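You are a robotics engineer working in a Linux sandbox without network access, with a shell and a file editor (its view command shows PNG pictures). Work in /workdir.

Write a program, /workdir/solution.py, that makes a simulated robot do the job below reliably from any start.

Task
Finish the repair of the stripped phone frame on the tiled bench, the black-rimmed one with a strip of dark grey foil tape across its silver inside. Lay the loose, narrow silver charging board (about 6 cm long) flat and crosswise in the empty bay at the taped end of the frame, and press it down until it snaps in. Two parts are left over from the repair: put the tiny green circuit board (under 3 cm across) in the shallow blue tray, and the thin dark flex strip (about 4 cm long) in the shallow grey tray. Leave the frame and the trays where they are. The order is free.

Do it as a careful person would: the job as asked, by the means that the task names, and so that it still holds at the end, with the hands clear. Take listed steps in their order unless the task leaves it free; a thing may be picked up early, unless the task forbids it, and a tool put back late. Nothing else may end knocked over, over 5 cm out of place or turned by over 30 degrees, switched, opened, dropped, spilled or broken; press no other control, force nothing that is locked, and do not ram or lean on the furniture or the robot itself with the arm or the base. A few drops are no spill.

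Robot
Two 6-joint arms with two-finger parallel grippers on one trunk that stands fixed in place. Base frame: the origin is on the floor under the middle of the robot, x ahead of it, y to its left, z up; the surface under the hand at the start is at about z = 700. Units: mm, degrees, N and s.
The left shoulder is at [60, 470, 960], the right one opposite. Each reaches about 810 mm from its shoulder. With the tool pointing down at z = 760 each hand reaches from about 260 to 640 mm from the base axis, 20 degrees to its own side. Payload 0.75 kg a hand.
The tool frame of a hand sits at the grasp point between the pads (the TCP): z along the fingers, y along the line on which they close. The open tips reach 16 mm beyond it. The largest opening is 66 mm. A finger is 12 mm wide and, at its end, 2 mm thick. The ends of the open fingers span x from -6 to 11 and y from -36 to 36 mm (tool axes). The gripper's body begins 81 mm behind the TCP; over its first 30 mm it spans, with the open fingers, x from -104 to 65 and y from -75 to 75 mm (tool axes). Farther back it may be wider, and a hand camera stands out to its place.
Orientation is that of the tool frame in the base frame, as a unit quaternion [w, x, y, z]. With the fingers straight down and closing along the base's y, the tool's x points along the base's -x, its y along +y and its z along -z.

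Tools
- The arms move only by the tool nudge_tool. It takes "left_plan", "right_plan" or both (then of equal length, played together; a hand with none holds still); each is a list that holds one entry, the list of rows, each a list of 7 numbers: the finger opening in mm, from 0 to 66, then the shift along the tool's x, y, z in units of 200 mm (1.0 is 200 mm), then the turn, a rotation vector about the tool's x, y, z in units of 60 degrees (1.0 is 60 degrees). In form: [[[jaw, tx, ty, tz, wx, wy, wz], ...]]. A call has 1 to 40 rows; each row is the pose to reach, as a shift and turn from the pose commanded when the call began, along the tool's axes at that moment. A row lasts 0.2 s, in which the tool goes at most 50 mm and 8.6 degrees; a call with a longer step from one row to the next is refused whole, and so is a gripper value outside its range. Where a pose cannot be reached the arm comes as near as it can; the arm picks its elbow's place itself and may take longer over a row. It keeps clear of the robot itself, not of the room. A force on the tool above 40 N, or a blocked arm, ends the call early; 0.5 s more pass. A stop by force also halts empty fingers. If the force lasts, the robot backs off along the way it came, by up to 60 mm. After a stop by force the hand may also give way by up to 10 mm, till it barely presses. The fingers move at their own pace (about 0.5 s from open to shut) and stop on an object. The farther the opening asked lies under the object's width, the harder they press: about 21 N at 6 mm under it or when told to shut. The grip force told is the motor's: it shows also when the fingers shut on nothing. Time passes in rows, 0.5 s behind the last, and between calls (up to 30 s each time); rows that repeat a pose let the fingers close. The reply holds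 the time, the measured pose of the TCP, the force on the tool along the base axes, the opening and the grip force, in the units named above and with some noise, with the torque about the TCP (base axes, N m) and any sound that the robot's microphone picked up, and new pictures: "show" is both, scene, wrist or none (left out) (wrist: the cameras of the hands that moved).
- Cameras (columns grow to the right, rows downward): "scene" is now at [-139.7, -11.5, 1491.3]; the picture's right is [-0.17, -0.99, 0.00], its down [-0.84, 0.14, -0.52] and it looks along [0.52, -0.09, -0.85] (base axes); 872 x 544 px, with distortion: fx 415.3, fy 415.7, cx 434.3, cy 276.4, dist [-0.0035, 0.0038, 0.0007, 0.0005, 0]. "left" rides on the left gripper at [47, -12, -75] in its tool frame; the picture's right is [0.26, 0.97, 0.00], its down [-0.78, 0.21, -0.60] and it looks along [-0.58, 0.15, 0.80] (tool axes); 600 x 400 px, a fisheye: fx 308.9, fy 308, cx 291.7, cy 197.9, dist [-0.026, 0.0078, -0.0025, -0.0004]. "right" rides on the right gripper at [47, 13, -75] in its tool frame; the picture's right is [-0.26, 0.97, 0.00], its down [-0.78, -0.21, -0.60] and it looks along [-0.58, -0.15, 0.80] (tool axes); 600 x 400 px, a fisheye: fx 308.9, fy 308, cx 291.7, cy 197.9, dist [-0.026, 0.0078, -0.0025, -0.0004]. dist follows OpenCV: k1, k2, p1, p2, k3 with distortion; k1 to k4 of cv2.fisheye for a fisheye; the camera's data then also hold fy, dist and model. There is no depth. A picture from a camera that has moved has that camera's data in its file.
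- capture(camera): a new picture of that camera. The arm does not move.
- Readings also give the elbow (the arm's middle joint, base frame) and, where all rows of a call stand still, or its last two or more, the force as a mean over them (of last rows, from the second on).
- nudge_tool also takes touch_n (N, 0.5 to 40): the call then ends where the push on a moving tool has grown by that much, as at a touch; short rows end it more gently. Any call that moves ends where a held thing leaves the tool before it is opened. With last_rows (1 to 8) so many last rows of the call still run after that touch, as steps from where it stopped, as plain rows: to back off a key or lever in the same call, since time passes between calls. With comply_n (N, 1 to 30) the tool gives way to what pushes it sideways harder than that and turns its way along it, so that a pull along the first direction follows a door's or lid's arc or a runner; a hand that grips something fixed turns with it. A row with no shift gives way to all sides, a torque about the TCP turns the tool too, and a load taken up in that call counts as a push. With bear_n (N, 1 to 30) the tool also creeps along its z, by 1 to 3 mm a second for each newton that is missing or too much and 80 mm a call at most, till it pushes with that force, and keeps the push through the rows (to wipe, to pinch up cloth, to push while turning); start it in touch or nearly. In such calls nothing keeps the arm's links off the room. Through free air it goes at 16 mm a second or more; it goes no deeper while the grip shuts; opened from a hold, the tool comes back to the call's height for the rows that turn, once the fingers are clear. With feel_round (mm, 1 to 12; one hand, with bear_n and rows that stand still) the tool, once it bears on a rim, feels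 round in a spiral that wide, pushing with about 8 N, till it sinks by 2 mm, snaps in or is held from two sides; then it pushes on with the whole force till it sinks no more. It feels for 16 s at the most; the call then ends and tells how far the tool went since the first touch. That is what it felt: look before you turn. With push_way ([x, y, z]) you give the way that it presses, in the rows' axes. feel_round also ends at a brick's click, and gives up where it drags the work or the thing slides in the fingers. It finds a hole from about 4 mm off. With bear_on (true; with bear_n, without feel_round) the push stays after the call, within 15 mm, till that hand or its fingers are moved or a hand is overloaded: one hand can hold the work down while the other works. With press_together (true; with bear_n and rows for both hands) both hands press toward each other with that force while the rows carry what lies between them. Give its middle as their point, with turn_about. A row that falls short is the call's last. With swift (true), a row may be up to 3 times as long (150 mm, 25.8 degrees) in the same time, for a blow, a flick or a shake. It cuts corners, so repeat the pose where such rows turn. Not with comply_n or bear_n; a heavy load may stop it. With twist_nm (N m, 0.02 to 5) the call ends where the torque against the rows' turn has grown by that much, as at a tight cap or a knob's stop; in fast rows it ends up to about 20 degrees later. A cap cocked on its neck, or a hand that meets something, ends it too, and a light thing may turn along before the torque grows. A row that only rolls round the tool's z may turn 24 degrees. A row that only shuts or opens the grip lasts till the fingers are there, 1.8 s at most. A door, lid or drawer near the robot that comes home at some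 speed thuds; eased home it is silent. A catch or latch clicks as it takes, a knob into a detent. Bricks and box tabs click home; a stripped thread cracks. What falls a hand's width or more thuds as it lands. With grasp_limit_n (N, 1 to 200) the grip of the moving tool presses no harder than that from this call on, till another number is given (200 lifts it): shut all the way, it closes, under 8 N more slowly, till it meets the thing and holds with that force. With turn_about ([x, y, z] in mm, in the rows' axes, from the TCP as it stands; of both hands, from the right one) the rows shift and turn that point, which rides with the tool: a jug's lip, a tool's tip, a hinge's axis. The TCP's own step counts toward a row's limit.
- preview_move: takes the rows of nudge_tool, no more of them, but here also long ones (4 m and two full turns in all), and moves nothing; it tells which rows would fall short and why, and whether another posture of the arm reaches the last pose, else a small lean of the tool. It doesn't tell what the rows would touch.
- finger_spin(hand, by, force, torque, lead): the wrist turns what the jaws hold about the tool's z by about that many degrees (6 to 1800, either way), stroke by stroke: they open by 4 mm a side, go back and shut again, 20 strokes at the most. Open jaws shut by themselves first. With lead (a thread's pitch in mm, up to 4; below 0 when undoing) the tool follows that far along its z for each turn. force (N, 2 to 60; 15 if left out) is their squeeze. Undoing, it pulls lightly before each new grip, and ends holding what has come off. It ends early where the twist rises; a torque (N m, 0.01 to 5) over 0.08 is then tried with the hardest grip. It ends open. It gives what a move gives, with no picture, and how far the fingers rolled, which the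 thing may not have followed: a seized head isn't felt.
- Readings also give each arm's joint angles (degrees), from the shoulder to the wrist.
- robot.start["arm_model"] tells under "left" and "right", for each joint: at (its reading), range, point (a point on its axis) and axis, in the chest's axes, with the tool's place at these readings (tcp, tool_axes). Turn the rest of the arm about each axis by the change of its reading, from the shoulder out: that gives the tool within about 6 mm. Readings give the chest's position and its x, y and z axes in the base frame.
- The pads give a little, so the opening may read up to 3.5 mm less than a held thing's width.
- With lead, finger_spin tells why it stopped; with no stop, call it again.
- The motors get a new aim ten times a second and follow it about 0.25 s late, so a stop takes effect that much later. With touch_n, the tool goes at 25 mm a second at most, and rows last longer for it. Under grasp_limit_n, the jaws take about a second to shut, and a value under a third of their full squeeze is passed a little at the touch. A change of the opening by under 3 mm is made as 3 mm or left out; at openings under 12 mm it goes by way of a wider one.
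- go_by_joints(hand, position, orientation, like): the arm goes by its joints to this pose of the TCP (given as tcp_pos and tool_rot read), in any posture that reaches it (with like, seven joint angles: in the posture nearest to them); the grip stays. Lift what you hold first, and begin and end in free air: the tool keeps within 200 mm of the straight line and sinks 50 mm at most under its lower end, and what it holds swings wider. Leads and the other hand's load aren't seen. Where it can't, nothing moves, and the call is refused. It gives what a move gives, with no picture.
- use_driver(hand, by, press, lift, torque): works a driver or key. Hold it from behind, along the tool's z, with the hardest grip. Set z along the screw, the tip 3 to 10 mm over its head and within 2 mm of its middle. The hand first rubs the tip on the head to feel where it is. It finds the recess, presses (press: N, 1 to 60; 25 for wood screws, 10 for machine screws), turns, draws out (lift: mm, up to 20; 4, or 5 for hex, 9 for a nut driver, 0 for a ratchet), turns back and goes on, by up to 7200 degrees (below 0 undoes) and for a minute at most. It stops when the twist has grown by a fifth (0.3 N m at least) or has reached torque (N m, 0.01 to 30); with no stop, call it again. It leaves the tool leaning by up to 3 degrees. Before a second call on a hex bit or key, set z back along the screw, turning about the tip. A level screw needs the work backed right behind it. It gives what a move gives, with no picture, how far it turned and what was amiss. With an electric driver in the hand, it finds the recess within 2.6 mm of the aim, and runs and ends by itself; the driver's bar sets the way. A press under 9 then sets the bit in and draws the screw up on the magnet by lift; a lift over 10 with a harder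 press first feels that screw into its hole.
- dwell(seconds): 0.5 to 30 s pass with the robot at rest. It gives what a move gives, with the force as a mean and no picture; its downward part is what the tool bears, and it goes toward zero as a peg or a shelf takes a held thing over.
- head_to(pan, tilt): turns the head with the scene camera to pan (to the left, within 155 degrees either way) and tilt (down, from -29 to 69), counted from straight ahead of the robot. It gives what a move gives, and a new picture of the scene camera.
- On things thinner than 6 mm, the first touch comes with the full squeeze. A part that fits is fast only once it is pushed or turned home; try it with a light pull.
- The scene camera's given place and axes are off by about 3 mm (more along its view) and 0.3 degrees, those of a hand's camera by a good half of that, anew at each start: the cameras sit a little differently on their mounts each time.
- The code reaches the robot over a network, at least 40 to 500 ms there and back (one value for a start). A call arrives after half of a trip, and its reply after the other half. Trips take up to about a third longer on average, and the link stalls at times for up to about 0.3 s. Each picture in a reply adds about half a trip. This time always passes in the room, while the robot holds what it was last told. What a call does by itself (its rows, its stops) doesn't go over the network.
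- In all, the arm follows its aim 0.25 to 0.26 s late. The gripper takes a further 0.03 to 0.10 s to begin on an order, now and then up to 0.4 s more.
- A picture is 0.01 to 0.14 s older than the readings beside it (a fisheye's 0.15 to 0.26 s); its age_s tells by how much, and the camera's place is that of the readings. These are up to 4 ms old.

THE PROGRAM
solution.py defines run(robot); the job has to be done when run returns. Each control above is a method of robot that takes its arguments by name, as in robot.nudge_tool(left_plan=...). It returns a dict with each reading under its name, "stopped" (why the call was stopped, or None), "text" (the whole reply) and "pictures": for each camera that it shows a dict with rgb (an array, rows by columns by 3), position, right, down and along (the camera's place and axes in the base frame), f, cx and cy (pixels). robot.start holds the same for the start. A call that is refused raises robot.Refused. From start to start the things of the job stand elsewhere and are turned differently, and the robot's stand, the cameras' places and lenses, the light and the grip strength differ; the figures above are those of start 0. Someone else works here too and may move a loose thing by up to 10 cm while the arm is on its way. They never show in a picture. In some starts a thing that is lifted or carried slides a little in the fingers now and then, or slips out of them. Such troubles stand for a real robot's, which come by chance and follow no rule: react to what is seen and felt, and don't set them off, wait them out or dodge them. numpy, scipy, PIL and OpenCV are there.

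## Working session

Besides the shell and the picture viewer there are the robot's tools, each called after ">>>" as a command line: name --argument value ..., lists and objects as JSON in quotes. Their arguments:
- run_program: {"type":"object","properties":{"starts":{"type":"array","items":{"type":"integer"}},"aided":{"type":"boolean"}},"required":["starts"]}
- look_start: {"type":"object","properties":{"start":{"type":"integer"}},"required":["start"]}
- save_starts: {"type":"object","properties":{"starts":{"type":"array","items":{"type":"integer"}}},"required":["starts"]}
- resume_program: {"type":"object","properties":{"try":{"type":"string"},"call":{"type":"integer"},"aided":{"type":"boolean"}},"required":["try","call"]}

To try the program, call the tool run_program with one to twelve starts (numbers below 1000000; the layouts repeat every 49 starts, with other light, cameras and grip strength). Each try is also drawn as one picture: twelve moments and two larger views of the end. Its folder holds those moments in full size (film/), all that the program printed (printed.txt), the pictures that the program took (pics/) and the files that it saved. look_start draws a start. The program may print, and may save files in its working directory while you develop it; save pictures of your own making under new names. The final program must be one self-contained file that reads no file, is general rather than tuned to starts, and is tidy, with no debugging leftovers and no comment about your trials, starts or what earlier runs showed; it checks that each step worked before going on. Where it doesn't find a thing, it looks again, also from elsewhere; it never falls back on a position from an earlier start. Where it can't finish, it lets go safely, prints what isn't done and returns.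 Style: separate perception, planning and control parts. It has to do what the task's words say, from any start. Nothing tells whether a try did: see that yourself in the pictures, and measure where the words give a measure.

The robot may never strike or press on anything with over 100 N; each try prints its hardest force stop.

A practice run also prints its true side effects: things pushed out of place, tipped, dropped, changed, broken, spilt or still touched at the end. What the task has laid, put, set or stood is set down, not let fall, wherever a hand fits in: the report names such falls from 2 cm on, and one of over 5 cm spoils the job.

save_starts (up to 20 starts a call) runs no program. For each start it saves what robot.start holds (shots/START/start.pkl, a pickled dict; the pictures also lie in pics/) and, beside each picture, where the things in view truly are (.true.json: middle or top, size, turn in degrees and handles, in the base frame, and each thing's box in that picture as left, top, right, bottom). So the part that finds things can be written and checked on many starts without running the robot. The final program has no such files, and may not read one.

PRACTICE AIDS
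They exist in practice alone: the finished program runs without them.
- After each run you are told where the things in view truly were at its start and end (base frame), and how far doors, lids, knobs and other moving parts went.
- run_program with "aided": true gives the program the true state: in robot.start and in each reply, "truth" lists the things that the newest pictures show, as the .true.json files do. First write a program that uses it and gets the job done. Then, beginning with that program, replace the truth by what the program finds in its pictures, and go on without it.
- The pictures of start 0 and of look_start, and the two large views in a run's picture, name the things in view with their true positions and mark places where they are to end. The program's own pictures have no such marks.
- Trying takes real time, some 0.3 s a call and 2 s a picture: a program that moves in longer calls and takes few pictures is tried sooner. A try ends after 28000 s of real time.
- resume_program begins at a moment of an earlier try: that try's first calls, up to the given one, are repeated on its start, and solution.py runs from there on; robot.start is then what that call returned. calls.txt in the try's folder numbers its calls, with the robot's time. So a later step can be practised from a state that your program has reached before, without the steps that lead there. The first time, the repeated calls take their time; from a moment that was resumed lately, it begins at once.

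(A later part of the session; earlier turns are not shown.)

```bash
cd /workdir; cat src/d_kin.py src/e_plan.py src/f_control.py
```

```text
# ------------------------------------------------------------------ planning

class Trouble(Exception):
    """A step did not work out."""


class Lost(Trouble):
    """A thing is not where it was."""

    def __init__(self, shape):
        super().__init__(f"the {shape.name} is not where it was")
        self.shape = shape


class Chain:
    """Kinematics of one arm, from its six moving joints to the fingertips."""

    MOVING = [0, 1, 3, 4, 5, 6]
    WRIST = 200.0   # from the wrist to the fingertips

    def __init__(self, side, start):
        model = start["arm_model"][side]
        chest, frame = np.array(start["chest position"]), np.array(start["chest axes"]).T
        self.home = np.array(model["at"])[self.MOVING]
        self.limits = np.array(model["range"])[self.MOVING]
        self.points = np.array(model["point"])[self.MOVING] @ frame.T + chest
        axes = np.array(model["axis"])[self.MOVING] @ frame.T
        self.axes = axes / np.linalg.norm(axes, axis=1, keepdims=True)
        self.rot = Rotation.from_matrix(frame @ np.array(model["tool_axes"]).T).as_matrix()
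        self.tip = frame @ model["tcp"] + chest + self.rot @ TIP
        self.shoulder = self.points[1]

    def links(self, joints):
        """Each joint's axis and a point on it, the fingertips' place and the tool's rotation."""
        rot, shift, axes, points = np.eye(3), np.zeros(3), [], []
        for axis, point, angle in zip(self.axes, self.points, joints - self.home):
            axes.append(rot @ axis)
            points.append(rot @ point + shift)
            step = turn(axis * angle)
            shift, rot = shift + rot @ (point - step @ point), rot @ step
        return np.array(axes), np.array(points), rot @ self.tip + shift, rot @ self.rot

    def forward(self, joints):
        """The fingertips' place, the tool's rotation, and their slopes per degree of each joint."""
        axes, points, tip, rot = self.links(joints)
        return tip, rot, np.vstack([np.radians(np.cross(axes, tip - points)).T, axes.T])

    def softness(self, joints):
        """How far each joint sags from its aim under the arm's weight, and how far it lags by friction."""
        axes, points, tip, _ = self.links(joints)
        wrist, hand = (np.cross(end - points, -UP / 1000) for end in (points[4], tip))
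        wrist, hand = (axes * wrist).sum(1), (axes * hand).sum(1)
        sag = wrist * [0, 1.33, 1.25, 0, 0, 0] + hand * [0, 1.8, 0, 2.5, 0.9, 0]
        return sag, np.abs(wrist) * [0, 1.46, 0.47, 0, 0, 0] + [0.12, 0.45, 0.28, 0.10, 0.11, 0.15]

    def inverse(self, tip, rot, seed):
        """The joint angles next to seed that reach the pose, or None."""
        joints = np.array(seed, float)
        for _ in range(40):
            at, facing, slopes = self.forward(joints)
            miss = np.r_[tip - at, turn_vector(rot @ facing.T)]
            if np.abs(miss).max() < 2e-3:
                return joints
            step = np.linalg.solve(slopes.T @ slopes + 1e-3 * np.eye(6), slopes.T @ miss)
            joints += step * min(1.0, 15 / np.abs(step).max())
        return None

    def posture(self, tip, rot):
        """The elbow-up joint angles for a pose with the fingers roughly down, or None."""
        at, facing, _ = self.forward(self.home)
        bearing = [np.degrees(np.arctan2(*(point - self.shoulder)[1::-1])) for point in (at, tip)]
        seed = np.array([self.home[0] + self.axes[0, 2] * wrap(bearing[1] - bearing[0]), 40, 90, 0, 50, 0])
        facing = self.forward(seed)[1]
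        seed[5] = np.sign(self.axes[5] @ self.rot[:, 2]) * np.degrees(
            np.arctan2(rot[:, 0] @ facing[:, 1], rot[:, 0] @ facing[:, 0]))
        joints = self.inverse(tip, rot, seed)
        if joints is not None:
            joints[5] = wrap(joints[5])
        return joints

    def straight(self, joints, tip, rot, pace=16.0):
        """Joint angles along the fingertips' straight way to a pose, the given ones first."""
        goal = self.posture(tip, rot)
        if goal is None:
            raise Trouble("a pose is out of the arm's reach")
        start, facing, _ = self.forward(joints)
        count = int(max(np.linalg.norm(tip - start) / pace, np.abs(goal - joints)[3:].max() / 5.0,
                        np.linalg.norm(turn_vector(rot @ facing.T)) / 5.0)) + 1
        way = [joints]
        for part in np.arange(1, count + 1) / count:
            blend = joints + part * (goal - joints)
            exact = self.inverse(start + part * (tip - start), self.forward(blend)[1], blend)
            way.append(blend if exact is None else exact)
        return np.array(way)

    def rows(self, joints, others):
        """How many rows it takes from one set of joint angles to another."""
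        (tip, rot, _), (to_tip, to_rot, _) = self.forward(joints), self.forward(others)
        return 1 + int(max(np.linalg.norm(to_tip - tip) / 40, np.linalg.norm(turn_vector(to_rot @ rot.T)) / 7.5))

    def stretch(self, tip, rot):
        """The distance from the shoulder to the wrist."""
        return np.linalg.norm(tip - self.WRIST * rot[:, 2] - self.shoulder)

    def spare(self, tip, rot):
        """How many degrees the joint nearest to a limit has left in a pose; negative out of reach."""
        joints = self.posture(tip, rot)
        return -1.0 if joints is None else min((joints - self.limits[:, 0]).min(), (self.limits[:, 1] - joints).min())


@dataclass(frozen=True)
class Grip:
    """A way to pinch a thing, in its own frame: where the fingers stand, the hand's heading,
    and the width and the height of what lies between them."""
    x: float
    y: float
    z: float
    yaw: float
    width: float
    depth: float
    cost: float = 0.0


GRIPS = {STRIP: [Grip(0.0, 0.0, 0.0, -0.5, 5.8, 1.3)],
         STRIP_BACK: [Grip(0.0, 0.0, 0.0, 0.5, 5.8, 1.3)],
         STRIP_ON_EDGE: [Grip(0.0, 0.0, 1.5, 0.0, 0.8, 4.0)],
         GREEN_BACK: [Grip(5.1, 1.3, 0.0, 0.0, 22.6, 1.2), Grip(-1.1, 1.5, 0.0, 90.0, 26.9, 1.2, 0.5)],
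         GREEN: [Grip(5.1, -1.3, 0.0, 0.0, 22.6, 1.2), Grip(-1.1, -1.5, 0.0, 90.0, 26.9, 1.2, 0.5)],
         BOARD: [Grip(0.0, 4.0, 1.3, 90.0, 8.2, 2.7), Grip(0.0, 4.0, 1.3, 0.0, 7.0, 2.7, 1.0)]}
BOARD_ENDS = [[Grip(x, 0.5, 1.3, yaw, 0.0, 0.0) for yaw in (0.0, 90.0)] for x in (-21.0, 21.0)]
BAY = (-62.5, -0.1, 1.5)   # the middle of the bay's floor, in the frame's own axes
TRAY_FLOOR = 2.0
PLATFORM_X, PLATFORM_Z = 176.0, 834.0   # the front edge of the robot's stand
MAX_STRETCH = 588.0


@dataclass(frozen=True)
class Hold:
    """Which arm takes a thing by which grip, how the hand is turned to it and how far it leans."""
    side: str
    grip: Grip
    flip: float
    lean: float

    @property
    def jaw(self):
        return self.grip.width + 9.0

    def pose(self, place):
        """The fingertips' place and the tool's rotation when the thing lies at place."""
        grip, yaw = self.grip, place.yaw + self.grip.yaw + self.flip
        bite = grip.depth / max(np.tan(np.radians(abs(self.lean))), 1e-3)
        ahead = np.sign(self.lean) * max(0.0, TIP_HALF - bite / 2)
        return place.point(grip.x, grip.y, grip.z + tip_drop(self.lean)) + ahead * heading(yaw), hand_rotation(yaw, self.lean)


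def hand_points(jaw):
    """Points on the outside of the hand, in the tool's axes from the fingertips."""
    fingers = [(x, side * (jaw / 2 + out), -back) for side in (1, -1)
               for back, half, thick in ((0, 5, 2), (8, 7, 6), (16, 9, 10), (24, 12, 13), (50, 22, 23), (80, 34, 33))
               for x in (-half, half) for out in (0, thick)]
    body = [(x, y, -97) for x in (-32, 25) for y in (-75, -25, 25, 75)]
    body += [(x, y, -97) for x in (-108, -70) for y in (-40, 0, 40)] + [(62, y, -78) for y in (-30, 0, 30)]
    return np.array(fingers + body, float)


class World:
    """Where things were last seen, and the room that they leave."""

    def __init__(self):
        self.places, self.cans = {}, []
        self.front = np.inf   # the bench is known to reach at least this near

    def note(self, place):
        self.places[place.shape.thing] = place
        self.front = min(self.front, place.x + 40)

    def is_free(self, place):
        """Whether a thing can lie at a place: a small one not on the frame, nor on a tray's wall."""
        for other in map(self.places.get, LARGE):
            if other and place.shape not in LARGE:
                clearance = other.clearance(place.origin)
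                if clearance < 2 and (other.shape is FRAME or place.z == BENCH_Z or clearance > -8):
                    return False
        return True

    def room(self, points, ignore=()):
        """The least distance from points to anything but the bench, less what is unsure about it."""
        x, z = points[:, 0], points[:, 2]
        gaps = [np.maximum(x - PLATFORM_X, z - PLATFORM_Z) - 12]
        gaps += [np.maximum(can.clearance(points) - 15, z - can.z - CAN.height - 8) for can in self.cans]
        for shape, place in self.places.items():
            if shape not in ignore:
                level = place.clearance(points)
                if shape in TRAYS:
                    level = np.abs(level + 6) - 6
                gaps.append(np.maximum(level, z - place.z - shape.height))
        return float(np.min(gaps))

    def strain(self, chain, hold, place, ignore):
        """What speaks against a hold at a place: a stretched arm and little room; infinite if it cannot be."""
        tip, rot = hold.pose(place)
        stretch = max(chain.stretch(tip + lift * UP, rot) for lift in (0, 40))
        if stretch > MAX_STRETCH:
            return np.inf
        room = self.room(tip + hand_points(hold.jaw + 6) @ rot.T, ignore)
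        return np.inf if room < -2 else (max(0, stretch - 535) / 22) ** 2 + (max(0, 15 - room) / 5) ** 2


def plan_holds(world, chains, place, grips, ignore):
    """Every hold that the arms can take on a thing at place, as (cost, hold), the cheapest first."""
    options = []
    for side, grip, flip, lean in product(chains, grips, (0.0, 180.0), range(-30, 31, 5)):
        hold = Hold(side, grip, flip, lean)
        cost = grip.cost + (lean / 12) ** 2 + world.strain(chains[side], hold, place, ignore)
        if cost < np.inf and (spare := chains[side].spare(*hold.pose(place))) > 6:
            options.append((cost + 20 / spare, hold))
    return sorted(options, key=lambda option: option[0])


def plan_transfer(world, chains, place, goals, ignore, failed):
    """The best way to take a thing from place to one of the goals, as (cost, hold, goal).

    Goals are given as (cost, place). Holds like those that failed count as dearer.
    """
    best = (np.inf, None, None)
    for cost, hold in plan_holds(world, chains, place, GRIPS[place.shape], (place.shape.thing,)):
        cost += sum(1.5 for old in failed if (old.side, old.grip, old.flip) == (hold.side, hold.grip, hold.flip))
        if cost < best[0]:
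            more, goal = plan_goal(world, chains[hold.side], hold, place, goals, (place.shape.thing, *ignore))
            best = min(best, (cost + more, hold, goal), key=lambda option: option[0])
    return best


def plan_goal(world, chain, hold, place, goals, ignore):
    """The cheapest of the goals for a thing that is held so and comes from place, as (cost, goal)."""
    options = [(cost + world.strain(chain, hold, goal, ignore) + abs(wrap(goal.yaw - place.yaw)) / 180, goal) for cost, goal in goals]
    for cost, goal in sorted(options, key=lambda option: option[0]):
        if cost < np.inf and (spare := chain.spare(*hold.pose(goal))) > 6:
            return cost + 20 / spare, goal
    return np.inf, None


def tray_goals(part, tray):
    """Places for a part well inside a tray; the middle costs least."""
    return [(np.hypot(x / 50, y / 25) ** 2, Place(part, *tray.point(x, y)[:2], yaw, tray.z + TRAY_FLOOR))
            for x, y, yaw in product((-40, 0, 40), (-15, 0, 15), range(0, 360, 30))]


def relay_goals(world, chains, part, goals, ignore):
    """Free places amid the bench from which a part can be taken on to the cheapest of the goals."""
    goal = min(goals, key=lambda option: option[0])[1]
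    holds = plan_holds(world, chains, goal, GRIPS[part], (part, *ignore))[:6]
    others = [place for shape, place in world.places.items() if shape is not part]
    relays = []
    for x, y in product(world.front + np.array([0, 40, 80]), range(-200, 201, 40)):
        if holds and min(other.clearance([x, y, BENCH_Z]) for other in others) > part.radius + 20:
            for place in (Place(part, x, y, yaw) for yaw in range(0, 360, 30)):
                relays += [(cost + world.strain(chains[hold.side], hold, place, (part,)), place, hold) for cost, hold in holds]
    relays = sorted((relay for relay in relays if relay[0] < np.inf), key=lambda relay: relay[0])[:200]
    return [(cost, place) for cost, place, hold in relays if chains[hold.side].spare(*hold.pose(place)) > 20]


def bay_place(frame):
    """Where the charging board belongs: crosswise in the bay, its socket toward the frame's end."""
    x, y, z = frame.point(*BAY)
    return Place(BOARD, x, y, frame.yaw + 90.0, z)


def plan_travel(world, chain, joints, tip, rot, height, points, ignore):
    """The corners of a way to a pose, crossing at the lowest height from height on that leaves room for points."""
    start, facing, _ = chain.forward(joints)
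    for level in height + np.array([0, 18, 45, 80, 120, 180]):
        corners = [(np.r_[start[:2], max(start[2], level)], facing), (np.r_[tip[:2], max(tip[2], level)], rot)]
        begin = chain.posture(*corners[0])
        poses = map(chain.forward, chain.straight(joints if begin is None else begin, *corners[1]))
        if all(world.room(at + points @ turned.T, ignore) > 9 for at, turned, _ in poses):
            break
    return corners + [(tip, rot)]


def plan_view(world, chain, spot):
    """A pose from which the hand's camera shows the bench around spot."""
    yaw = np.degrees(np.arctan2(*(spot - chain.shoulder)[1::-1]))
    for back, height in product((40, 80, 120, 160, 0), (90, 170)):
        tip, rot = np.r_[spot[:2], BENCH_Z + height] - back * heading(yaw), hand_rotation(yaw)
        if chain.stretch(tip, rot) < 560 and world.room(tip + hand_points(66.0) @ rot.T) > 5 and chain.spare(tip, rot) > 6:
            return tip, rot
    return np.array([380.0, np.clip(spot[1], -260, 260), BENCH_Z + 200]), hand_rotation(0)


# ------------------------------------------------------------------ control

class Arm:
    """One arm, moved so that it ends where it is meant to in spite of its soft, sticky joints.

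    Each joint only follows once its aim leads by LAG. A move adds that lead in the direction of
    travel and takes it away again at the end, so that the arm rests without creeping.
    """

    GIVE = np.array([0.28, 0.38, 0.24, 1.0, 0.5, 1.5])      # degrees per N m

    def __init__(self, robot, side):
        self.robot, self.side = robot, side
        self.chain, self.eye = Chain(side, robot.start), HandEye(side, robot.start)
        self.jaw, self.snaps = 66.0, 0
        self.read(robot.start)
        self.aim = self.joints.copy()

    def read(self, reply):
        self.reply = reply
        tcp, self.read_rot = tool_reading(reply, self.side)
        self.read_tip = tcp + self.read_rot @ TIP
        told = np.array(reply[self.side + "_joint angles"])[Chain.MOVING]
        exact = self.chain.inverse(self.read_tip, self.read_rot, told)
        self.joints = told if exact is None else exact
        self.gap = reply[self.side + "_finger_gap"]
        self.snaps += any(sound in str(reply.get("heard")) for sound in ("snap", "click"))
        self.force = np.array(reply.get(self.side + "_mean force") or reply[self.side + "_force"], float)

    @property
    def tip(self):
        return self.eye.true_pose(self.read_tip, self.read_rot)[0]

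    @property
    def rot(self):
        return self.eye.true_pose(self.read_tip, self.read_rot)[1]

    def engage(self):
        """Command the pose that the arm stands in, so that the aims from here on are known exactly."""
        self.aim = self.joints.copy()
        tip, rot, _ = self.chain.forward(self.aim)
        x, y, z, w = Rotation.from_matrix(rot).as_quat().tolist()
        self.read(self.robot.go_by_joints(hand=self.side, position=(tip - rot @ TIP).tolist(), orientation=[w, x, y, z],
                                          like=list(self.reply[self.side + "_joint angles"])))

    def play(self, aims, show=False, **options):
        """Send one row for each set of joint aims, and more rows between those that lie far apart."""
        steps = zip([self.aim, *aims], aims)
        aims = [aim for old, new in steps for aim in np.linspace(old, new, 1 + self.chain.rows(old, new))[1:]]
        while aims:
            tip, rot, _ = self.chain.forward(self.aim)
            rows = []
            for aim in aims[:40]:
                to_tip, to_rot, _ = self.chain.forward(aim)
                shift, spin = rot.T @ (to_tip - to_rot @ TIP - tip + rot @ TIP), turn_vector(rot.T @ to_rot)
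                if np.linalg.norm(spin) > 160:
                    break
                rows.append([float(self.jaw), *(shift / 200).tolist(), *(spin / 60).tolist()])
            self.aim, aims = aims[len(rows) - 1], aims[len(rows):]
            if show and not aims:
                options["show"] = "wrist"
            self.read(self.robot.nudge_tool(**{self.side + "_plan": [rows]}, **options))
            stop = self.reply["stopped"]
            if stop:
                self.engage()
                raise Trouble(f"the {self.side} arm was stopped: {stop}")

    def route(self, tip, rot, pace):
        return self.chain.straight(self.joints, *self.eye.read_pose(tip, rot), pace)

    def leads(self, way):
        """The aims that take the joints along a way, the lead first."""
        steps = np.diff(way, axis=0)
        sense = np.clip(steps * len(steps) / 0.06, -1, 1)
        aims = []
        for joints, share in zip(way, [0.8 * sense[0], *sense]):
            sag, lag = self.chain.softness(joints)
            aims.append(joints - sag + share * lag)
        return aims

    def resting(self, joints):
        return joints - self.chain.softness(joints)[0]

    def move(self, tip, rot, pace=16.0):
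        """Go straight to a pose, pace mm in each row, and rest there."""
        way = self.route(tip, rot, pace)
        aims = self.leads(way)
        self.play(aims + [aims[-1]] * 3 + [self.resting(way[-1])])
        trace("move", self.side, tip, "miss", self.tip - tip)

    def miss(self, tip, rot):
        return np.r_[tip - self.tip, turn_vector(rot @ self.rot.T)]

    def is_at(self, tip, rot, within, height):
        """Whether the hand is within so many mm and degrees of a pose, and within height of its height."""
        miss = self.miss(tip, rot)
        return np.hypot(*miss[:2]) < within and abs(miss[2]) < height and np.abs(miss[3:]).max() < within + 0.2

    def settle(self, tip, rot, within, height):
        """Edge toward a nearby pose till the hand is there."""
        weights = np.array([1.0, 1.0, 1.0, 0.8, 0.8, 0.8])
        share, last = np.full(6, 0.75), np.zeros(6)
        for attempt in range(8):
            if self.is_at(tip, rot, within, height):
                break
            miss = self.miss(tip, rot)
            slopes = self.chain.forward(self.joints)[2] * weights[:, None]
            step = np.linalg.solve(slopes.T @ slopes + 0.3 * np.eye(6), slopes.T @ (miss * weights))
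            stuck = np.abs(step) > 0.6 * np.abs(last)
            share, last = np.where(step * last > 0, np.minimum(share + 0.1 * stuck, 1.2), 0.75), step
            sag, lag = self.chain.softness(self.joints + step)
            rest = self.joints + step - sag
            self.play([rest + share * lag * np.clip(step / 0.06, -1, 1)] * 6 + [rest])
        trace("settled", attempt, self.miss(tip, rot))

    def pushing(self, joints, force):
        """The aims with which the arm pushes straight down with so many N."""
        torques = np.degrees(self.chain.forward(joints)[2][:3].T @ (-force * UP)) / 1000
        return self.resting(joints) + self.GIVE * torques

    def touch_down(self, tip, rot, pace=2.0):
        """Go slowly to a pose just under a surface, and lean on it lightly."""
        way = self.route(tip, rot, pace)
        aims = self.leads(way)
        self.play(aims + [aims[-1]] * 2 + [self.pushing(way[-1], 2.5)] * 3)

    def press(self, force):
        """Push straight down on what the fingertips touch, up to force, and ease off again."""
        forces = [*np.arange(3.0, force, 2.0), *[force] * 6, *np.arange(force, 0.0, -8.0), 0.0]
        self.play([self.pushing(self.joints, part) for part in forces])

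    def grip(self, jaw, **options):
        self.jaw = jaw
        self.play([self.aim] * 6, **options)

    def look(self):
        self.play([self.aim], show=True)
        return self.eye.picture(self.reply)
```

```bash
cd /workdir; cat src/g_job.py dev/dbg.py dev/main.py
```

```text
# ------------------------------------------------------------------ the job

CARRY_Z = BENCH_Z + 22    # the least height at which the fingertips carry a part across
CRUISE_Z = BENCH_Z + 70   # and at which they cross empty
SIDES = {"left": 1, "right": -1}
WIDE = 66.0
SQUEEZE = 8.0
ATTEMPTS = 6


class Job:
    """The steps of the repair, each checked by what the cameras and the fingers tell."""

    def __init__(self, robot):
        self.robot, self.world = robot, World()
        self.arms = {side: Arm(robot, side) for side in SIDES}
        self.chains = {side: arm.chain for side, arm in self.arms.items()}
        self.failed = {part: [] for part in GRIPS}
        self.carried = None   # the hold on the part in hand, and the place that it came from
        for arm in self.arms.values():
            arm.engage()

    # ---- getting about

    def travel(self, arm, tip, rot):
        """Go to a pose over whatever lies between, and no higher than need be with a part in hand."""
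        points, height, pace, ignore = hand_points(max(arm.jaw, arm.gap)), CRUISE_Z, 20.0, ()
        if self.carried and self.carried[0].side == arm.side:
            hold, source = self.carried
            at, facing = hold.pose(source)
            load = (source.shape.corners() @ yawed(source.yaw).T + source.origin - at) @ facing
            points, height, pace, ignore = np.vstack([points, load]), CARRY_Z, 10.0, (source.shape.thing,)
        for corner, facing in plan_travel(self.world, arm.chain, arm.joints, tip, rot, height, points, ignore):
            if not arm.is_at(corner, facing, 5.0, 5.0):
                arm.move(corner, facing, pace)

    def park(self, arm):
        """Take a hand out of the other one's way and out of the head camera's view."""
        spot = np.array([380.0, SIDES[arm.side] * 260.0, BENCH_Z + 340])
        if np.linalg.norm(arm.tip - spot) > 30:
            if arm.tip[2] < BENCH_Z + 160:
                arm.move(np.r_[arm.tip[:2], BENCH_Z + 170], arm.rot, 20.0)
            arm.move(spot, hand_rotation(0), 30.0)

    def take_turn(self, side):
        for other in self.arms.values():
            if other.side != side:
                self.park(other)
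        return self.arms[side]

    # ---- finding things

    def overview(self, pan=0.0):
        """Look over the bench with the head camera; give each thing's likely places."""
        for arm in self.arms.values():
            self.park(arm)
        picture = Picture(self.robot.head_to(pan=pan, tilt=54.0)["pictures"]["scene"])
        self.world.cans = find_cans(picture) or self.world.cans
        likely = survey(picture)
        for shape, places in likely.items():
            if places and (shape in LARGE or shape not in self.world.places):
                self.world.note(places[0])
        return likely

    def see(self, arm, shape, radius, picture=None, ground=BENCH):
        """Find a thing again in the hand's picture, within radius of where it was."""
        place = arm.eye.locate(picture or arm.look(), self.world.places[shape], radius, self.world.is_free, ground)
        if place is None:
            raise Lost(shape)
        self.world.note(place)
        return place

    def hints(self, shape):
        """Where to look for a lost thing: where it was, where the head camera suggests, then everywhere."""
        if shape in self.world.places:
            yield self.world.places[shape]
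        for pan in (0.0, 20.0):
            yield from self.overview(pan)[shape][:2]
        for y, x in product((-320, -160, 0, 160, 320), (300, 480)):
            yield Place(shape, x, y, 0.0)

    def find(self, shape):
        """Search for a thing until a hand's camera shows it."""
        for hint in self.hints(shape):
            arm = self.take_turn("left" if hint.y > 0 else "right")
            arm.jaw = WIDE
            self.travel(arm, *plan_view(self.world, arm.chain, hint.origin))
            picture = arm.look()
            for tray in (None, *(tray for tray in TRAYS if shape not in LARGE and tray in self.world.places)):
                if tray is None:
                    place = arm.eye.locate(picture, hint, 130, self.world.is_free)
                elif self.world.places[tray].clearance(hint.origin) < 60:
                    place = arm.eye.locate(picture, replace(hint, z=BENCH_Z + TRAY_FLOOR), 130, self.world.is_free, tray.paint[-1][1])
                if place is not None:
                    self.world.note(place)
                    return
        raise Trouble(f"the {shape.name} is nowhere to be seen")

    # ---- taking and setting down

    def approach(self, part, goals, ignore):
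        """Bring the best hand over a part; give its hold, the goal, and whether that is only a stop on the way."""
        for _ in range(4):
            planned = self.world.places[part]
            cost, hold, goal = plan_transfer(self.world, self.chains, planned, goals, ignore, self.failed[part])
            relay = hold is None
            if relay:
                stops = relay_goals(self.world, self.chains, part, goals, ignore)
                cost, hold, goal = plan_transfer(self.world, self.chains, planned, stops, (), self.failed[part])
            if hold is None:
                raise Trouble(f"neither hand can take the {part.name} to its place")
            trace("PLAN", cost, relay, hold, goal)
            arm = self.take_turn(hold.side)
            tip, rot = hold.pose(planned)
            arm.jaw = WIDE
            self.travel(arm, tip + 40 * UP, rot)
            place = self.see(arm, part, 130)
            if np.linalg.norm(place.origin - planned.origin) < 25 and abs(wrap(place.yaw - planned.yaw)) < 15:
                return hold, goal, relay
        raise Trouble(f"the {part.name} does not stay in its place")

    def pinch(self, part, hold):
        """From above a part, close in on it by sight, pinch it and lift it a little."""
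        arm = self.arms[hold.side]
        arm.jaw = hold.jaw
        tip, rot = hold.pose(self.world.places[part])
        arm.move(tip + 16 * UP, rot, 8.0)
        tip, rot = hold.pose(self.see(arm, part, 12))
        arm.move(tip + 5 * UP, rot, 4.0)
        for _ in range(4):
            tip, rot = hold.pose(self.see(arm, part, 5))
            if arm.is_at(tip + 4 * UP, rot, 0.9, 1.5):
                break
            arm.settle(tip + 4 * UP, rot, 0.6, 1.2)
        arm.touch_down(tip - UP, rot)
        trace("down", arm.tip - tip, turn_vector(arm.rot @ rot.T), arm.force)
        arm.grip(0.0, grasp_limit_n=SQUEEZE)
        trace("shut", arm.gap, arm.tip - tip, arm.force, arm.reply[arm.side + "_finger_force"])
        self.carried = (hold, self.world.places[part])
        if self.holding():
            arm.move(arm.tip + 12 * UP, rot, 3.0)
        if not self.holding():
            self.failed[part].append(hold)
            raise Trouble(f"the fingers missed the {part.name}")

    def holding(self):
        hold = self.carried[0]
        return hold.grip.width - 4 < self.arms[hold.side].gap < hold.grip.width + 3

    def pick(self, part, goals, ignore=()):
        """Take a part with a hold that suits one of the goals, by way of a stop on the bench if need be."""
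        for _ in range(3):
            hold, goal, relay = self.approach(part, goals, ignore)
            self.pinch(part, hold)
            if not relay:
                return hold, goal
            self.set_down(goal)
        raise Trouble(f"neither hand can take the {part.name} to its place")

    def set_down(self, goal):
        """Lay the part in hand down at goal and let go."""
        hold = self.carried[0]
        arm, (tip, rot) = self.arms[hold.side], hold.pose(goal)
        self.travel(arm, tip + 14 * UP, rot)
        arm.touch_down(tip - 4 * UP, rot, 3.0)
        trace("set down", arm.tip - tip, arm.force)
        self.world.note(goal)
        self.let_go()

    def let_go(self, rise=30.0):
        hold, self.carried = self.carried[0], None
        arm = self.arms[hold.side]
        arm.play([arm.resting(arm.joints)] * 2)
        arm.grip(hold.jaw)
        arm.move(arm.tip + rise * UP, arm.rot, 5.0)

    # ---- the left-over parts

    def in_tray(self, part, tray):
        return self.world.places[tray].clearance(self.world.places[part].origin) < -12

    def sort(self, part, tray):
        """Put a left-over part in its tray."""
        if not self.in_tray(part, tray):
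            hold, goal = self.pick(part, tray_goals(part, self.world.places[tray]))
            arm, (tip, rot) = self.arms[hold.side], hold.pose(goal)
            self.travel(arm, tip + 38 * UP, rot)
            self.see(arm, tray, 24)
            self.set_down(goal)
            arm.grip(WIDE)
            self.see(arm, part, 40, ground=tray.paint[-1][1])
        if not self.in_tray(part, tray):
            raise Trouble(f"the {part.name} is not in the {tray.name}")

    # ---- the charging board

    def lay_board(self):
        """Take the charging board by its socket, bring it over the catches by sight and push it in."""
        hold, _ = self.pick(BOARD, [(0.0, bay_place(self.world.places[FRAME]))], (FRAME,))
        arm, source = self.arms[hold.side], self.carried[1]
        tip, rot = hold.pose(source)
        grasp = rot.T @ yawed(source.yaw), rot.T @ (source.origin - tip)

        def over_bay(height):
            bay = bay_place(self.world.places[FRAME])
            facing = yawed(bay.yaw) @ grasp[0].T
            return bay.origin + height * UP - facing @ grasp[1], facing

        def sight(picture):
            pose = arm.eye.track_board(picture, arm.rot @ grasp[0], arm.tip + arm.rot @ grasp[1], (4, 4))
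            if pose is None:
                raise Trouble("the charging board does not show in the hand")
            return arm.rot.T @ pose[0], arm.rot.T @ (pose[1] - arm.tip)

        grasp = sight(arm.look())
        self.travel(arm, *over_bay(22))
        for radius, height in ((110, 12.0), (10, 6.0), (5, 5.0), (5, 5.0), (5, 5.0), (5, 5.0)):
            picture = arm.look()
            grasp = sight(picture)
            self.see(arm, FRAME, radius, picture)
            trace("over bay", arm.miss(*over_bay(0)), tr(arm))
            if height > 5:
                arm.move(*over_bay(height), 4.0)
            elif arm.is_at(*over_bay(height), 0.5, 1.5):
                break
            else:
                arm.settle(*over_bay(height), 0.35, 1.2)
        arm.touch_down(*over_bay(0.5))
        trace("laid", arm.miss(*over_bay(0)), arm.force, tr(arm))
        self.world.note(bay_place(self.world.places[FRAME]))
        arm.press(25.0)
        trace("pressed", arm.miss(*over_bay(0)), arm.force, tr(arm))
        self.let_go(16.0)
        return arm

    def inspect_bay(self, arm):
        """The charging board's shift and turn from its seat, in its own axes, or None if it is not near it."""
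        arm.grip(WIDE)
        picture = arm.look()
        bay = bay_place(self.see(arm, FRAME, 15, picture))
        pose = arm.eye.track_board(picture, yawed(bay.yaw), bay.origin, (4, 4))
        trace("inspect", pose and bay.local(pose[1]), pose and turn_vector(yawed(bay.yaw).T @ pose[0]), tr(arm))
        return pose and (bay.local(pose[1]), turn_vector(yawed(bay.yaw).T @ pose[0]))

    def press_ends(self, force):
        """Press each end of the charging board under its catch, with shut fingertips."""
        for grips in BOARD_ENDS:
            bay = bay_place(self.world.places[FRAME])

            def effort(option):
                miss = self.arms[option[1].side].miss(*option[1].pose(bay))
                return option[0] + np.linalg.norm(miss[:3]) / 50 + np.linalg.norm(miss[3:]) / 10

            hold = min(plan_holds(self.world, self.chains, bay, grips, (BOARD, FRAME)), key=effort)[1]
            arm = self.take_turn(hold.side)
            arm.jaw = 0.0
            tip, rot = hold.pose(bay)
            if np.linalg.norm(arm.tip - tip) > 60:
                self.travel(arm, tip + 25 * UP, rot)
            arm.move(tip + 10 * UP, rot, 6.0)
            tip, rot = hold.pose(bay_place(self.see(arm, FRAME, 15)))
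            arm.settle(tip + 10 * UP, rot, 1.2, 3.0)
            arm.touch_down(tip - UP, rot, 3.0)
            trace("on end", hold.lean, arm.tip - tip, arm.force, tr(arm))
            arm.press(force)
            trace("pressed end", arm.tip - tip, arm.force, tr(arm))
            arm.move(arm.tip + 14 * UP, rot, 5.0)
        return arm

    def fit_board(self):
        """Lay the charging board in the bay and press it home."""
        arm = self.lay_board()
        self.inspect_bay(arm)
        arm = self.press_ends(30.0)
        arm.move(*BOARD_VIEW(self, arm), 6.0)
        self.inspect_bay(arm)

    # ---- the whole

    def recover(self):
        """Lay down what is still in hand where it came from, and get the hands off the bench."""
        if self.carried and self.holding():
            self.set_down(self.carried[1])
        elif self.carried:
            hold, source = self.carried
            self.world.note(replace(source, x=self.arms[hold.side].tip[0], y=self.arms[hold.side].tip[1]))
            self.let_go()

    def carry_out(self, step, *things):
        """Do a step, looking afresh and trying again where it fails; give what went wrong last, if it never worked."""
        lost = [shape for shape in things if shape not in self.world.places]
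        for _ in range(ATTEMPTS):
            try:
                self.recover()
                while lost:
                    self.find(lost[0])
                    del lost[0]
                step()
                return None
            except (Trouble, self.robot.Refused) as trouble:
                trace("TROUBLE", repr(trouble))
                lost, reason = lost or [getattr(trouble, "shape", things[0])], str(trouble)
        return reason


def BOARD_VIEW(job, arm):
    bay = bay_place(job.world.places[FRAME])
    return bay.origin + 18 * UP, arm.rot


def work(robot):
    job = Job(robot)
    job.overview()
    steps = {"the flex strip is not in the grey tray": (lambda: job.sort(STRIP, GREY_TRAY), STRIP, GREY_TRAY),
             "the green board is not in the blue tray": (lambda: job.sort(GREEN, BLUE_TRAY), GREEN, BLUE_TRAY),
             "the charging board is not snapped in": (job.fit_board, BOARD, FRAME)}
    for failure, step in steps.items():
        reason = job.carry_out(*step)
        if reason:
            print(f"Not done: {failure} ({reason}).")
    job.recover()
    for arm in job.arms.values():
        job.park(arm)
import pickle as _pk
np.set_printoptions(precision=2, suppress=True, linewidth=200)
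LOG=[]
def trace(*a):
    a=[round(float(x),2) if isinstance(x,(float,np.floating)) else (f'{x.shape.name}({x.x:.1f},{x.y:.1f},{x.yaw:.1f})' if isinstance(x,Place) else x) for x in a]
    print(f'[{len(LOG)}]',*a,file=open('say.txt','a'))
def truth(r,name):
    for t in r.get('truth',[]):
        if t['name']==name: return t
class Spy:
    def __init__(s,robot): s._r=robot; s.start=robot.start; s.Refused=robot.Refused; LOG.append(('start',None,robot.start))
    def __getattr__(s,n):
        f=getattr(s._r,n)
        def g(**kw):
            r=f(**kw); LOG.append((n,kw,r))
            if r.get('stopped'): trace('STOPPED',r['stopped'])
            extra=[l for l in r.get('text','').split('\n') if 'sound' in l or 'click' in l or 'heard' in l]
            if extra: trace('SOUND',extra)
            return r
        return g
def dump(): _pk.dump(LOG,open('log.pkl','wb'))
def tr(A):
    t=truth(A.reply,'charging board'); f=truth(A.reply,'stripped phone frame')
    c=[(x['name'][:4],x['now']) for x in A.reply.get('truth',[]) if 'catch' in x['name']]
    if not(t and f): return c
    d=(np.array(t['centre'])-f['centre'])@yawed(f['yaw'])
    return f"T {d[0]+62.5:.1f} {d[1]:.1f} z{t['foot_top_z']} yaw{wrap(t['yaw']-f['yaw'],180)} tilt{t['tilt']} {c}"
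def run(robot):
    robot=Spy(robot)
    try: work(robot)
    finally: dump()
```

```bash
cd /workdir; cat dev/e13.py dev/e15.py dev/ed2.py dev/ed.py dev/S.py dev/say.sh dev/lg.py
```

```text
def run(robot):
    robot=Spy(robot)
    try: main(robot)
    finally: dump()
TNAME={STRIP:'black flex strip',GREEN:'small circuit board',BOARD:'charging board'}
YO={STRIP:-22,GREEN:-6,BOARD:90}
def monitor(A,part,jaw,tag,rot):
    t0=truth(A.reply,TNAME[part]); out=''; z=A.tip.copy()
    def note():
        t=truth(A.reply,TNAME[part])
        if not t: return '(?)'
        d=(np.array(t['centre'])-t0['centre'])@yawed(t0['yaw']+YO[part])
        return f"({d[0]:.0f},{d[1]:.0f},{d[2]:.0f},t{t['tilt']},g{A.gap},F{A.reply[A.side+'_finger_force']:.0f})"
    A.jaw=jaw
    try:
        for _ in range(2): A.play([A.aim]*2,grasp_limit_n=200); out+=note()
        A.move(A.tip+8*UP,A.rot,2.0); out+='^'+note(); A.play([A.aim]*10); out+=note()
        A.move(z,rot,2.0)
    except Trouble as e: out+=note()+str(e)[-60:-30]
    trace('TRIAL',part.name[:4],tag,out)
def main(robot):
    J=Job(robot); J.overview()
    part=STRIP
    hold,goal,_=J.approach(part,tray_goals(part,J.world.places[GREY_TRAY]),()); A=J.arms[hold.side]
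    h=Hold(hold.side,hold.grip,180.0,-15); A.jaw=12.0
    tip,rot=h.pose(J.world.places[part]); A.move(tip+16*UP,rot,8.0); tip,rot=h.pose(J.see(A,part,20)); A.move(tip+6*UP,rot,3.0); tip,rot=h.pose(J.see(A,part,20))
    A.settle(tip+5*UP,rot,0.7,2.5); h0=replace(h,lean=0); tip,rot=h0.pose(J.world.places[part]); A.move(tip+5*UP,rot,3.0); tip,rot=h0.pose(J.see(A,part,20)); A.settle(tip+4*UP,rot,0.7,2.5)
    A.jaw=8.5; A.touch_down(tip-2*UP,rot); t=truth(A.reply,TNAME[part]); d=wrap(180-(t['yaw']-22))
    rot=yawed(d*1.25)@rot; way=A.route(np.r_[A.tip[:2],698.0],rot,2.0); A.play([x+A.pushing(j,2)-A.resting(j) for x,j in zip(A.leads(way),way)]); trace('TR turned',truth(A.reply,TNAME[part]))
    t=truth(A.reply,TNAME[part]); J.world.note(replace(J.world.places[part],yaw=t['yaw']-22)); A.move(A.tip+9*UP,rot,3.0)
    def T(): return np.array(truth(A.reply,TNAME[part])['centre'])
    def look():
        A.jaw=30.0; pl=J.world.places[part]; A.move(pl.point(6,0,14),hand_rotation(0,-15),4.0)
        t=truth(A.reply,TNAME[part]); J.world.note(replace(pl,x=t['centre'][0]+off[0],y=t['centre'][1]+off[1],yaw=t['yaw']-22))
        try: pl=J.see(A,part,6)
        except Lost: trace('lost'); pl=J.world.places[part]
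        if pl.shape is not part: pl=replace(pl,shape=part); J.world.note(pl)
        off[:]=pl.origin-T(); return pl
    off=np.zeros(3); pl=look()
    def fix(pl):
        if abs(T()[0]-247)<=2: return pl
        A.jaw=0.0; rot=hand_rotation(0,-15); at=pl.point(-2,0,1.0)
        A.move(at+6*UP,rot,4.0); A.settle(at+5*UP,rot,0.6,2.5); A.touch_down(at-2*UP,rot)
        for _ in range(3):
            shift=np.array([247-T()[0],0,0])
            if abs(shift[0])<2: break
            way=A.route(np.r_[(A.tip+shift*(1 if abs(shift[0])<30 else 0.9))[:2],698.0],rot,3.0); aims=[x+A.pushing(j,4)-A.resting(j) for x,j in zip(A.leads(way),way)]; A.play(aims+[aims[-1]]*2+[A.pushing(way[-1],3)])
            trace('TR dragged',T(),A.tip)
        J.world.note(replace(pl,x=T()[0]+off[0],y=T()[1]+off[1])); A.move(A.tip+8*UP,rot,3.0)
        return look()
    for lean,sq in ((-15,2.5),(-15,6),(-32,2.5),(-3,2.5)):
      for depth in (2.5,1.5,1.0,0.5,0.0,-0.5,-1.0,-1.5):
        try:
            pl=fix(J.world.places[part]); A.jaw=13.0
            rot=hand_rotation(pl.yaw+180,lean); low=(T()[0]-240)+3.5+TIP_HALF*np.cos(np.radians(lean)); at=pl.point(low,0,tip_drop(lean)-depth)
            A.move(at+4*UP,rot,3.0); A.settle(at+3*UP,rot,0.6,1.5)
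            A.move(at+0.3*UP,rot,1.0); A.settle(at,rot,0.9,0.25)
            t0=T(); y0=truth(A.reply,TNAME[part])['yaw']
            monitor(A,part,5.8-min(sq,5.8),f'L{lean} sq{sq} depth{tip_drop(lean)+700-A.tip[2]:.2f} read{A.read_tip[2]:.1f}',A.rot)
            A.jaw=13.0; A.play([A.resting(A.joints)]*3); A.move(at+7*UP,rot,3.0)
            if np.abs(T()-t0).max()>1 or abs(wrap(truth(A.reply,TNAME[part])['yaw']-y0))>3: look()
        except Trouble as e: trace('TR',e); A.move(A.tip+8*UP,A.rot,3.0); look()
def run(robot):
    robot=Spy(robot)
    try: main(robot)
    finally: dump()
TNAME={STRIP:'black flex strip',GREEN:'small circuit board',BOARD:'charging board'}
def main(robot):
    J=Job(robot); J.overview()
    for part,side in ((GREEN,'left'),(STRIP,'right')):
        A=J.take_turn(side); A.jaw=WIDE; pl=J.world.places[part]
        J.travel(A,pl.point(0,0,40),hand_rotation(0))
        try: J.see(A,part,130)
        except Lost: J.find(part)
        def T():
            t=truth(A.reply,TNAME[part]); return np.array([*t['centre'][:2],t['yaw']])
        modes=[('top',0,0,0,14,4),('top',0,0,0,14,9),('top',0,0,0,8,4),('cage',5.1,-1.3,0,24.5,2),('cage',2,-1.3,0,25.5,2)] if part is GREEN else \
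              [('top',0,0,90,22,4),('top',0,0,90,22,9),('top',0,0,90,12,4),('cage',0,0,0,8,2)]
        for mode,x,y,gy,gap,f in modes:
          for sense in (1,-1):
            try:
                pl=J.world.places[part]; flip=0 if abs(wrap(pl.yaw+gy+sense*20))<90 else 180
                def pose():
                    pl=J.world.places[part]; return pl.point(x,y,1.0 if mode=='top' else 0),hand_rotation(pl.yaw+gy+flip)
                A.jaw=40.0; tip,rot=pose(); A.move(tip+14*UP,rot,6.0); J.see(A,part,20)
                tip,rot=pose(); A.move(tip+6*UP,rot,4.0); J.see(A,part,6)
                tip,rot=pose(); A.jaw=gap+(5 if mode=='cage' else 0); A.settle(tip+4*UP,rot,0.6,2.0); A.touch_down(tip-2*UP,rot)
                if mode=='cage': A.grip(gap)
                t0=T(); r0=A.rot; z0=A.tip[2]; g=A.gap
                way=A.route(tip-2*UP,yawed(40*sense)@rot,2.0); aims=[a+A.pushing(j,f)-A.resting(j) for a,j in zip(A.leads(way),way)]
                A.play([A.pushing(A.joints,f)]*2+aims+[aims[-1]]*2+[A.pushing(way[-1],2)])
                t1=T(); turned=turn_vector(A.rot@r0.T); z1=A.tip[2]
                A.play([A.resting(A.joints)]); A.move(A.tip+8*UP,A.rot,3.0); t2=T()
                trace('TRIAL',part.name[:4],mode,x,gap,f,'gap',g,'z',z0-700,z1-700,'hand',turned,'part',(t1-t0)[:2],wrap(t1[2]-t0[2]),'lift',t2-t1)
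                J.world.note(replace(J.world.places[part],yaw=J.world.places[part].yaw+wrap(t2[2]-t0[2])))
            except Lost: trace('TR lost'); J.find(part)
            except Trouble as e: trace('TR',e); A.move(A.tip+12*UP,A.rot,3.0)
import sys; sys.path.insert(0,'/workdir/dev')
from ed import *
from scipy.ndimage import correlate1d
def edge_lines(picture, middle, reach):
    step=(picture.eye[2]-BENCH_Z)/260
    half=max(reach,150*step)
    colours,visible,offsets=picture.top_view(middle,half+12*step,step,BENCH_Z)
    count=len(offsets)//8
    def strips(a): return a[:8*count].reshape(count,8,*a.shape[1:]).mean(1)
    values=strips(np.log(colours+12.0)); seen=cv2.erode((strips(visible)==1).astype(np.uint8),np.ones((1,13),np.uint8))
    ys=strips(offsets)
    kernel=np.array([1,1,0.5,-0.5,-2,-3,0,3,2,0.5,-0.5,-1,-1]); kernel=kernel/4
    x=np.arange(-6,7); kernel=np.sign(x)*np.array([0,1.0,1,0.3,-0.2,-0.3,-0.27])[np.abs(x)]
    r=np.linalg.norm(correlate1d(values,kernel,axis=1),axis=2)
    votes=r**2/(r**2+0.15**2)*seen
    slopes=np.tan(np.radians(np.arange(-7,7.01,0.2)))
    cols=np.arange(len(offsets))[None,None,:]+(slopes[:,None]*ys[None,:]/step)[:,:,None]
    rows=np.broadcast_to(np.arange(count)[None,:,None],cols.shape)
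    tot=map_coordinates(votes,[rows,cols],order=1).sum(1); n=map_coordinates(seen.astype(float),[rows,cols],order=1).sum(1)
    score=tot/(n+3); score[:,np.abs(offsets)>reach]=0
    out=[]
    for _ in range(4):
        k,c=np.unravel_index(score.argmax(),score.shape); out.append((round(score[k,c],2),round(middle[0]+offsets[c],1),round(np.degrees(np.arctan(slopes[k])),1),int(n[k,c])))
        score[:,max(0,c-10):c+11]=0
    return out
for s,t,side,E,y,p,err,cov,tip in edges():
    if t in sys.argv[1:]:
        m,reach=((290,y),115) if 'far' in t else ((E,y),25)
        L=edge_lines(p,m,reach); print(s,t,side[0],E,' '.join(f'[{a} {b-E:.1f} {c} n{d}]' for a,b,c,d in L[:3]))
import sys; sys.path.insert(0,'/workdir/dev')
from S import *
def edges():
    out=[]
    for f in sorted(glob.glob('/workdir/runs/024_*/edge.pkl')):
        for tag,side,E,y,d,err,cov,tip in pickle.load(open(f,'rb')):
            p=Picture.__new__(Picture); p.__dict__.update(d); out.append((f.split('start')[1].split('/')[0],tag,side,E,y,p,err,cov,tip))
    return out
if __name__=='__main__':
    tag=sys.argv[1]; ims=[];labs=[]
    for s,t,side,E,y,p,err,cov,tip in edges():
        if t==tag:
            im=p.rgb[:,:,::-1].copy(); px=p.pixels(np.array([[E,y+d,700] for d in range(-200,201,40)]))
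            for q in px: cv2.circle(im,tuple(q.astype(int)),2,(0,0,255),-1)
            ims.append(im[:270]); labs.append(f'{s} {side} {E}')
    mont(ims,'/workdir/pics/a.png',4,0.75,labs)
# offline access to the sources
import sys,glob,pickle
sys.path.insert(0,'/workdir/dev')
import types
_m=types.ModuleType('sol'); sys.modules['sol']=_m
_src=''.join(open(f).read() for f in sorted(glob.glob('/workdir/src/[a-z]_*.py')))
exec(compile(_src,'/workdir/dev/_all.py','exec'),_m.__dict__); open('/workdir/dev/_all.py','w').write(_src)
_m.trace=lambda *a:None
from sol import *
from lg import load,rundir,pics
from mont import mont
np.set_printoptions(precision=2,suppress=True,linewidth=220)
def truth(r,name):
    for t in r.get('truth',[]):
        if t['name']==name: return t
def draw(pic,place,col=(0,0,255),im=None,s=1):
    if im is None: im=cv2.resize(pic.rgb[:,:,::-1],None,fx=s,fy=s,interpolation=cv2.INTER_CUBIC)
    pts,_=place.shape.edges(place.local(pic.eye))
    px=pic.pixels(pts@yawed(place.yaw).T+place.origin)
    for p,ok in zip(px,pic.shows(px)):
        cv2.circle(im,tuple((((p+0.5)*s-0.5)*16).astype(int)),12,col if ok else (128,128,128),-1,cv2.LINE_AA,4)
    return im
import json
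TN={'black flex strip':STRIP,'small circuit board':GREEN,'charging board':BOARD,'stripped phone frame':FRAME,'blue board tray':BLUE_TRAY,'grey scrap tray':GREY_TRAY}
YOFF={'black flex strip':-22,'small circuit board':-6,'charging board':90}
def shot(s):
    T={}
    for f in glob.glob(f'/workdir/shots/{s}/pics/*.true.json'):
        d=json.load(open(f)); d=d if isinstance(d,list) else d.get('things',d)
        for t in d: T[t['name']]=t
    return pickle.load(open(f'/workdir/shots/{s}/start.pkl','rb')),T
#!/bin/sh
# say.sh RUN_START [grep -v pattern]
d=$(python3 -c "import sys;sys.path.insert(0,'/workdir/dev');import glob;a='$1'.split('_');print(sorted(glob.glob(f'/workdir/runs/{int(a[0]):03d}_'+(f'start{a[1]}' if len(a)>1 else '*')))[0])")
grep -v "${2:-survey\|likeness\|\] move}" $d/say.txt | sed -e "s/Hold(side='\(.\)[a-z]*', grip=Grip(x=[^,]*, y=[^,]*, z=[^,]*, yaw=\([^,]*\),[^)]*)/\1 g\2/" -e 's/  */ /g' | cut -c1-200
import pickle,sys,cv2,numpy as np,glob
sys.path.insert(0,'/workdir/dev')
from mont import mont
def rundir(run):
    a=str(run).split('_')
    return sorted(glob.glob(f'/workdir/runs/{int(a[0]):03d}_'+(f'start{a[1]}' if len(a)>1 else '*')))[0]
def load(run):
    d=rundir(run)
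    return pickle.load(open(d+'/log.pkl','rb'))
def pics(run):
    out=[]
    for tag,side,r in load(run):
        for c,p in r.get('pictures',{}).items(): out.append((tag,c,p,r))
    return out
if __name__=='__main__':
    P=pics(sys.argv[1]); idx=[int(a) for a in sys.argv[4:]] or range(len(P))
    mont([P[i][2]['rgb'][:,:,::-1] for i in idx],'/workdir/pics/a.png',int(sys.argv[2]),float(sys.argv[3]),[f'{i} {P[i][0]}' for i in idx])
```

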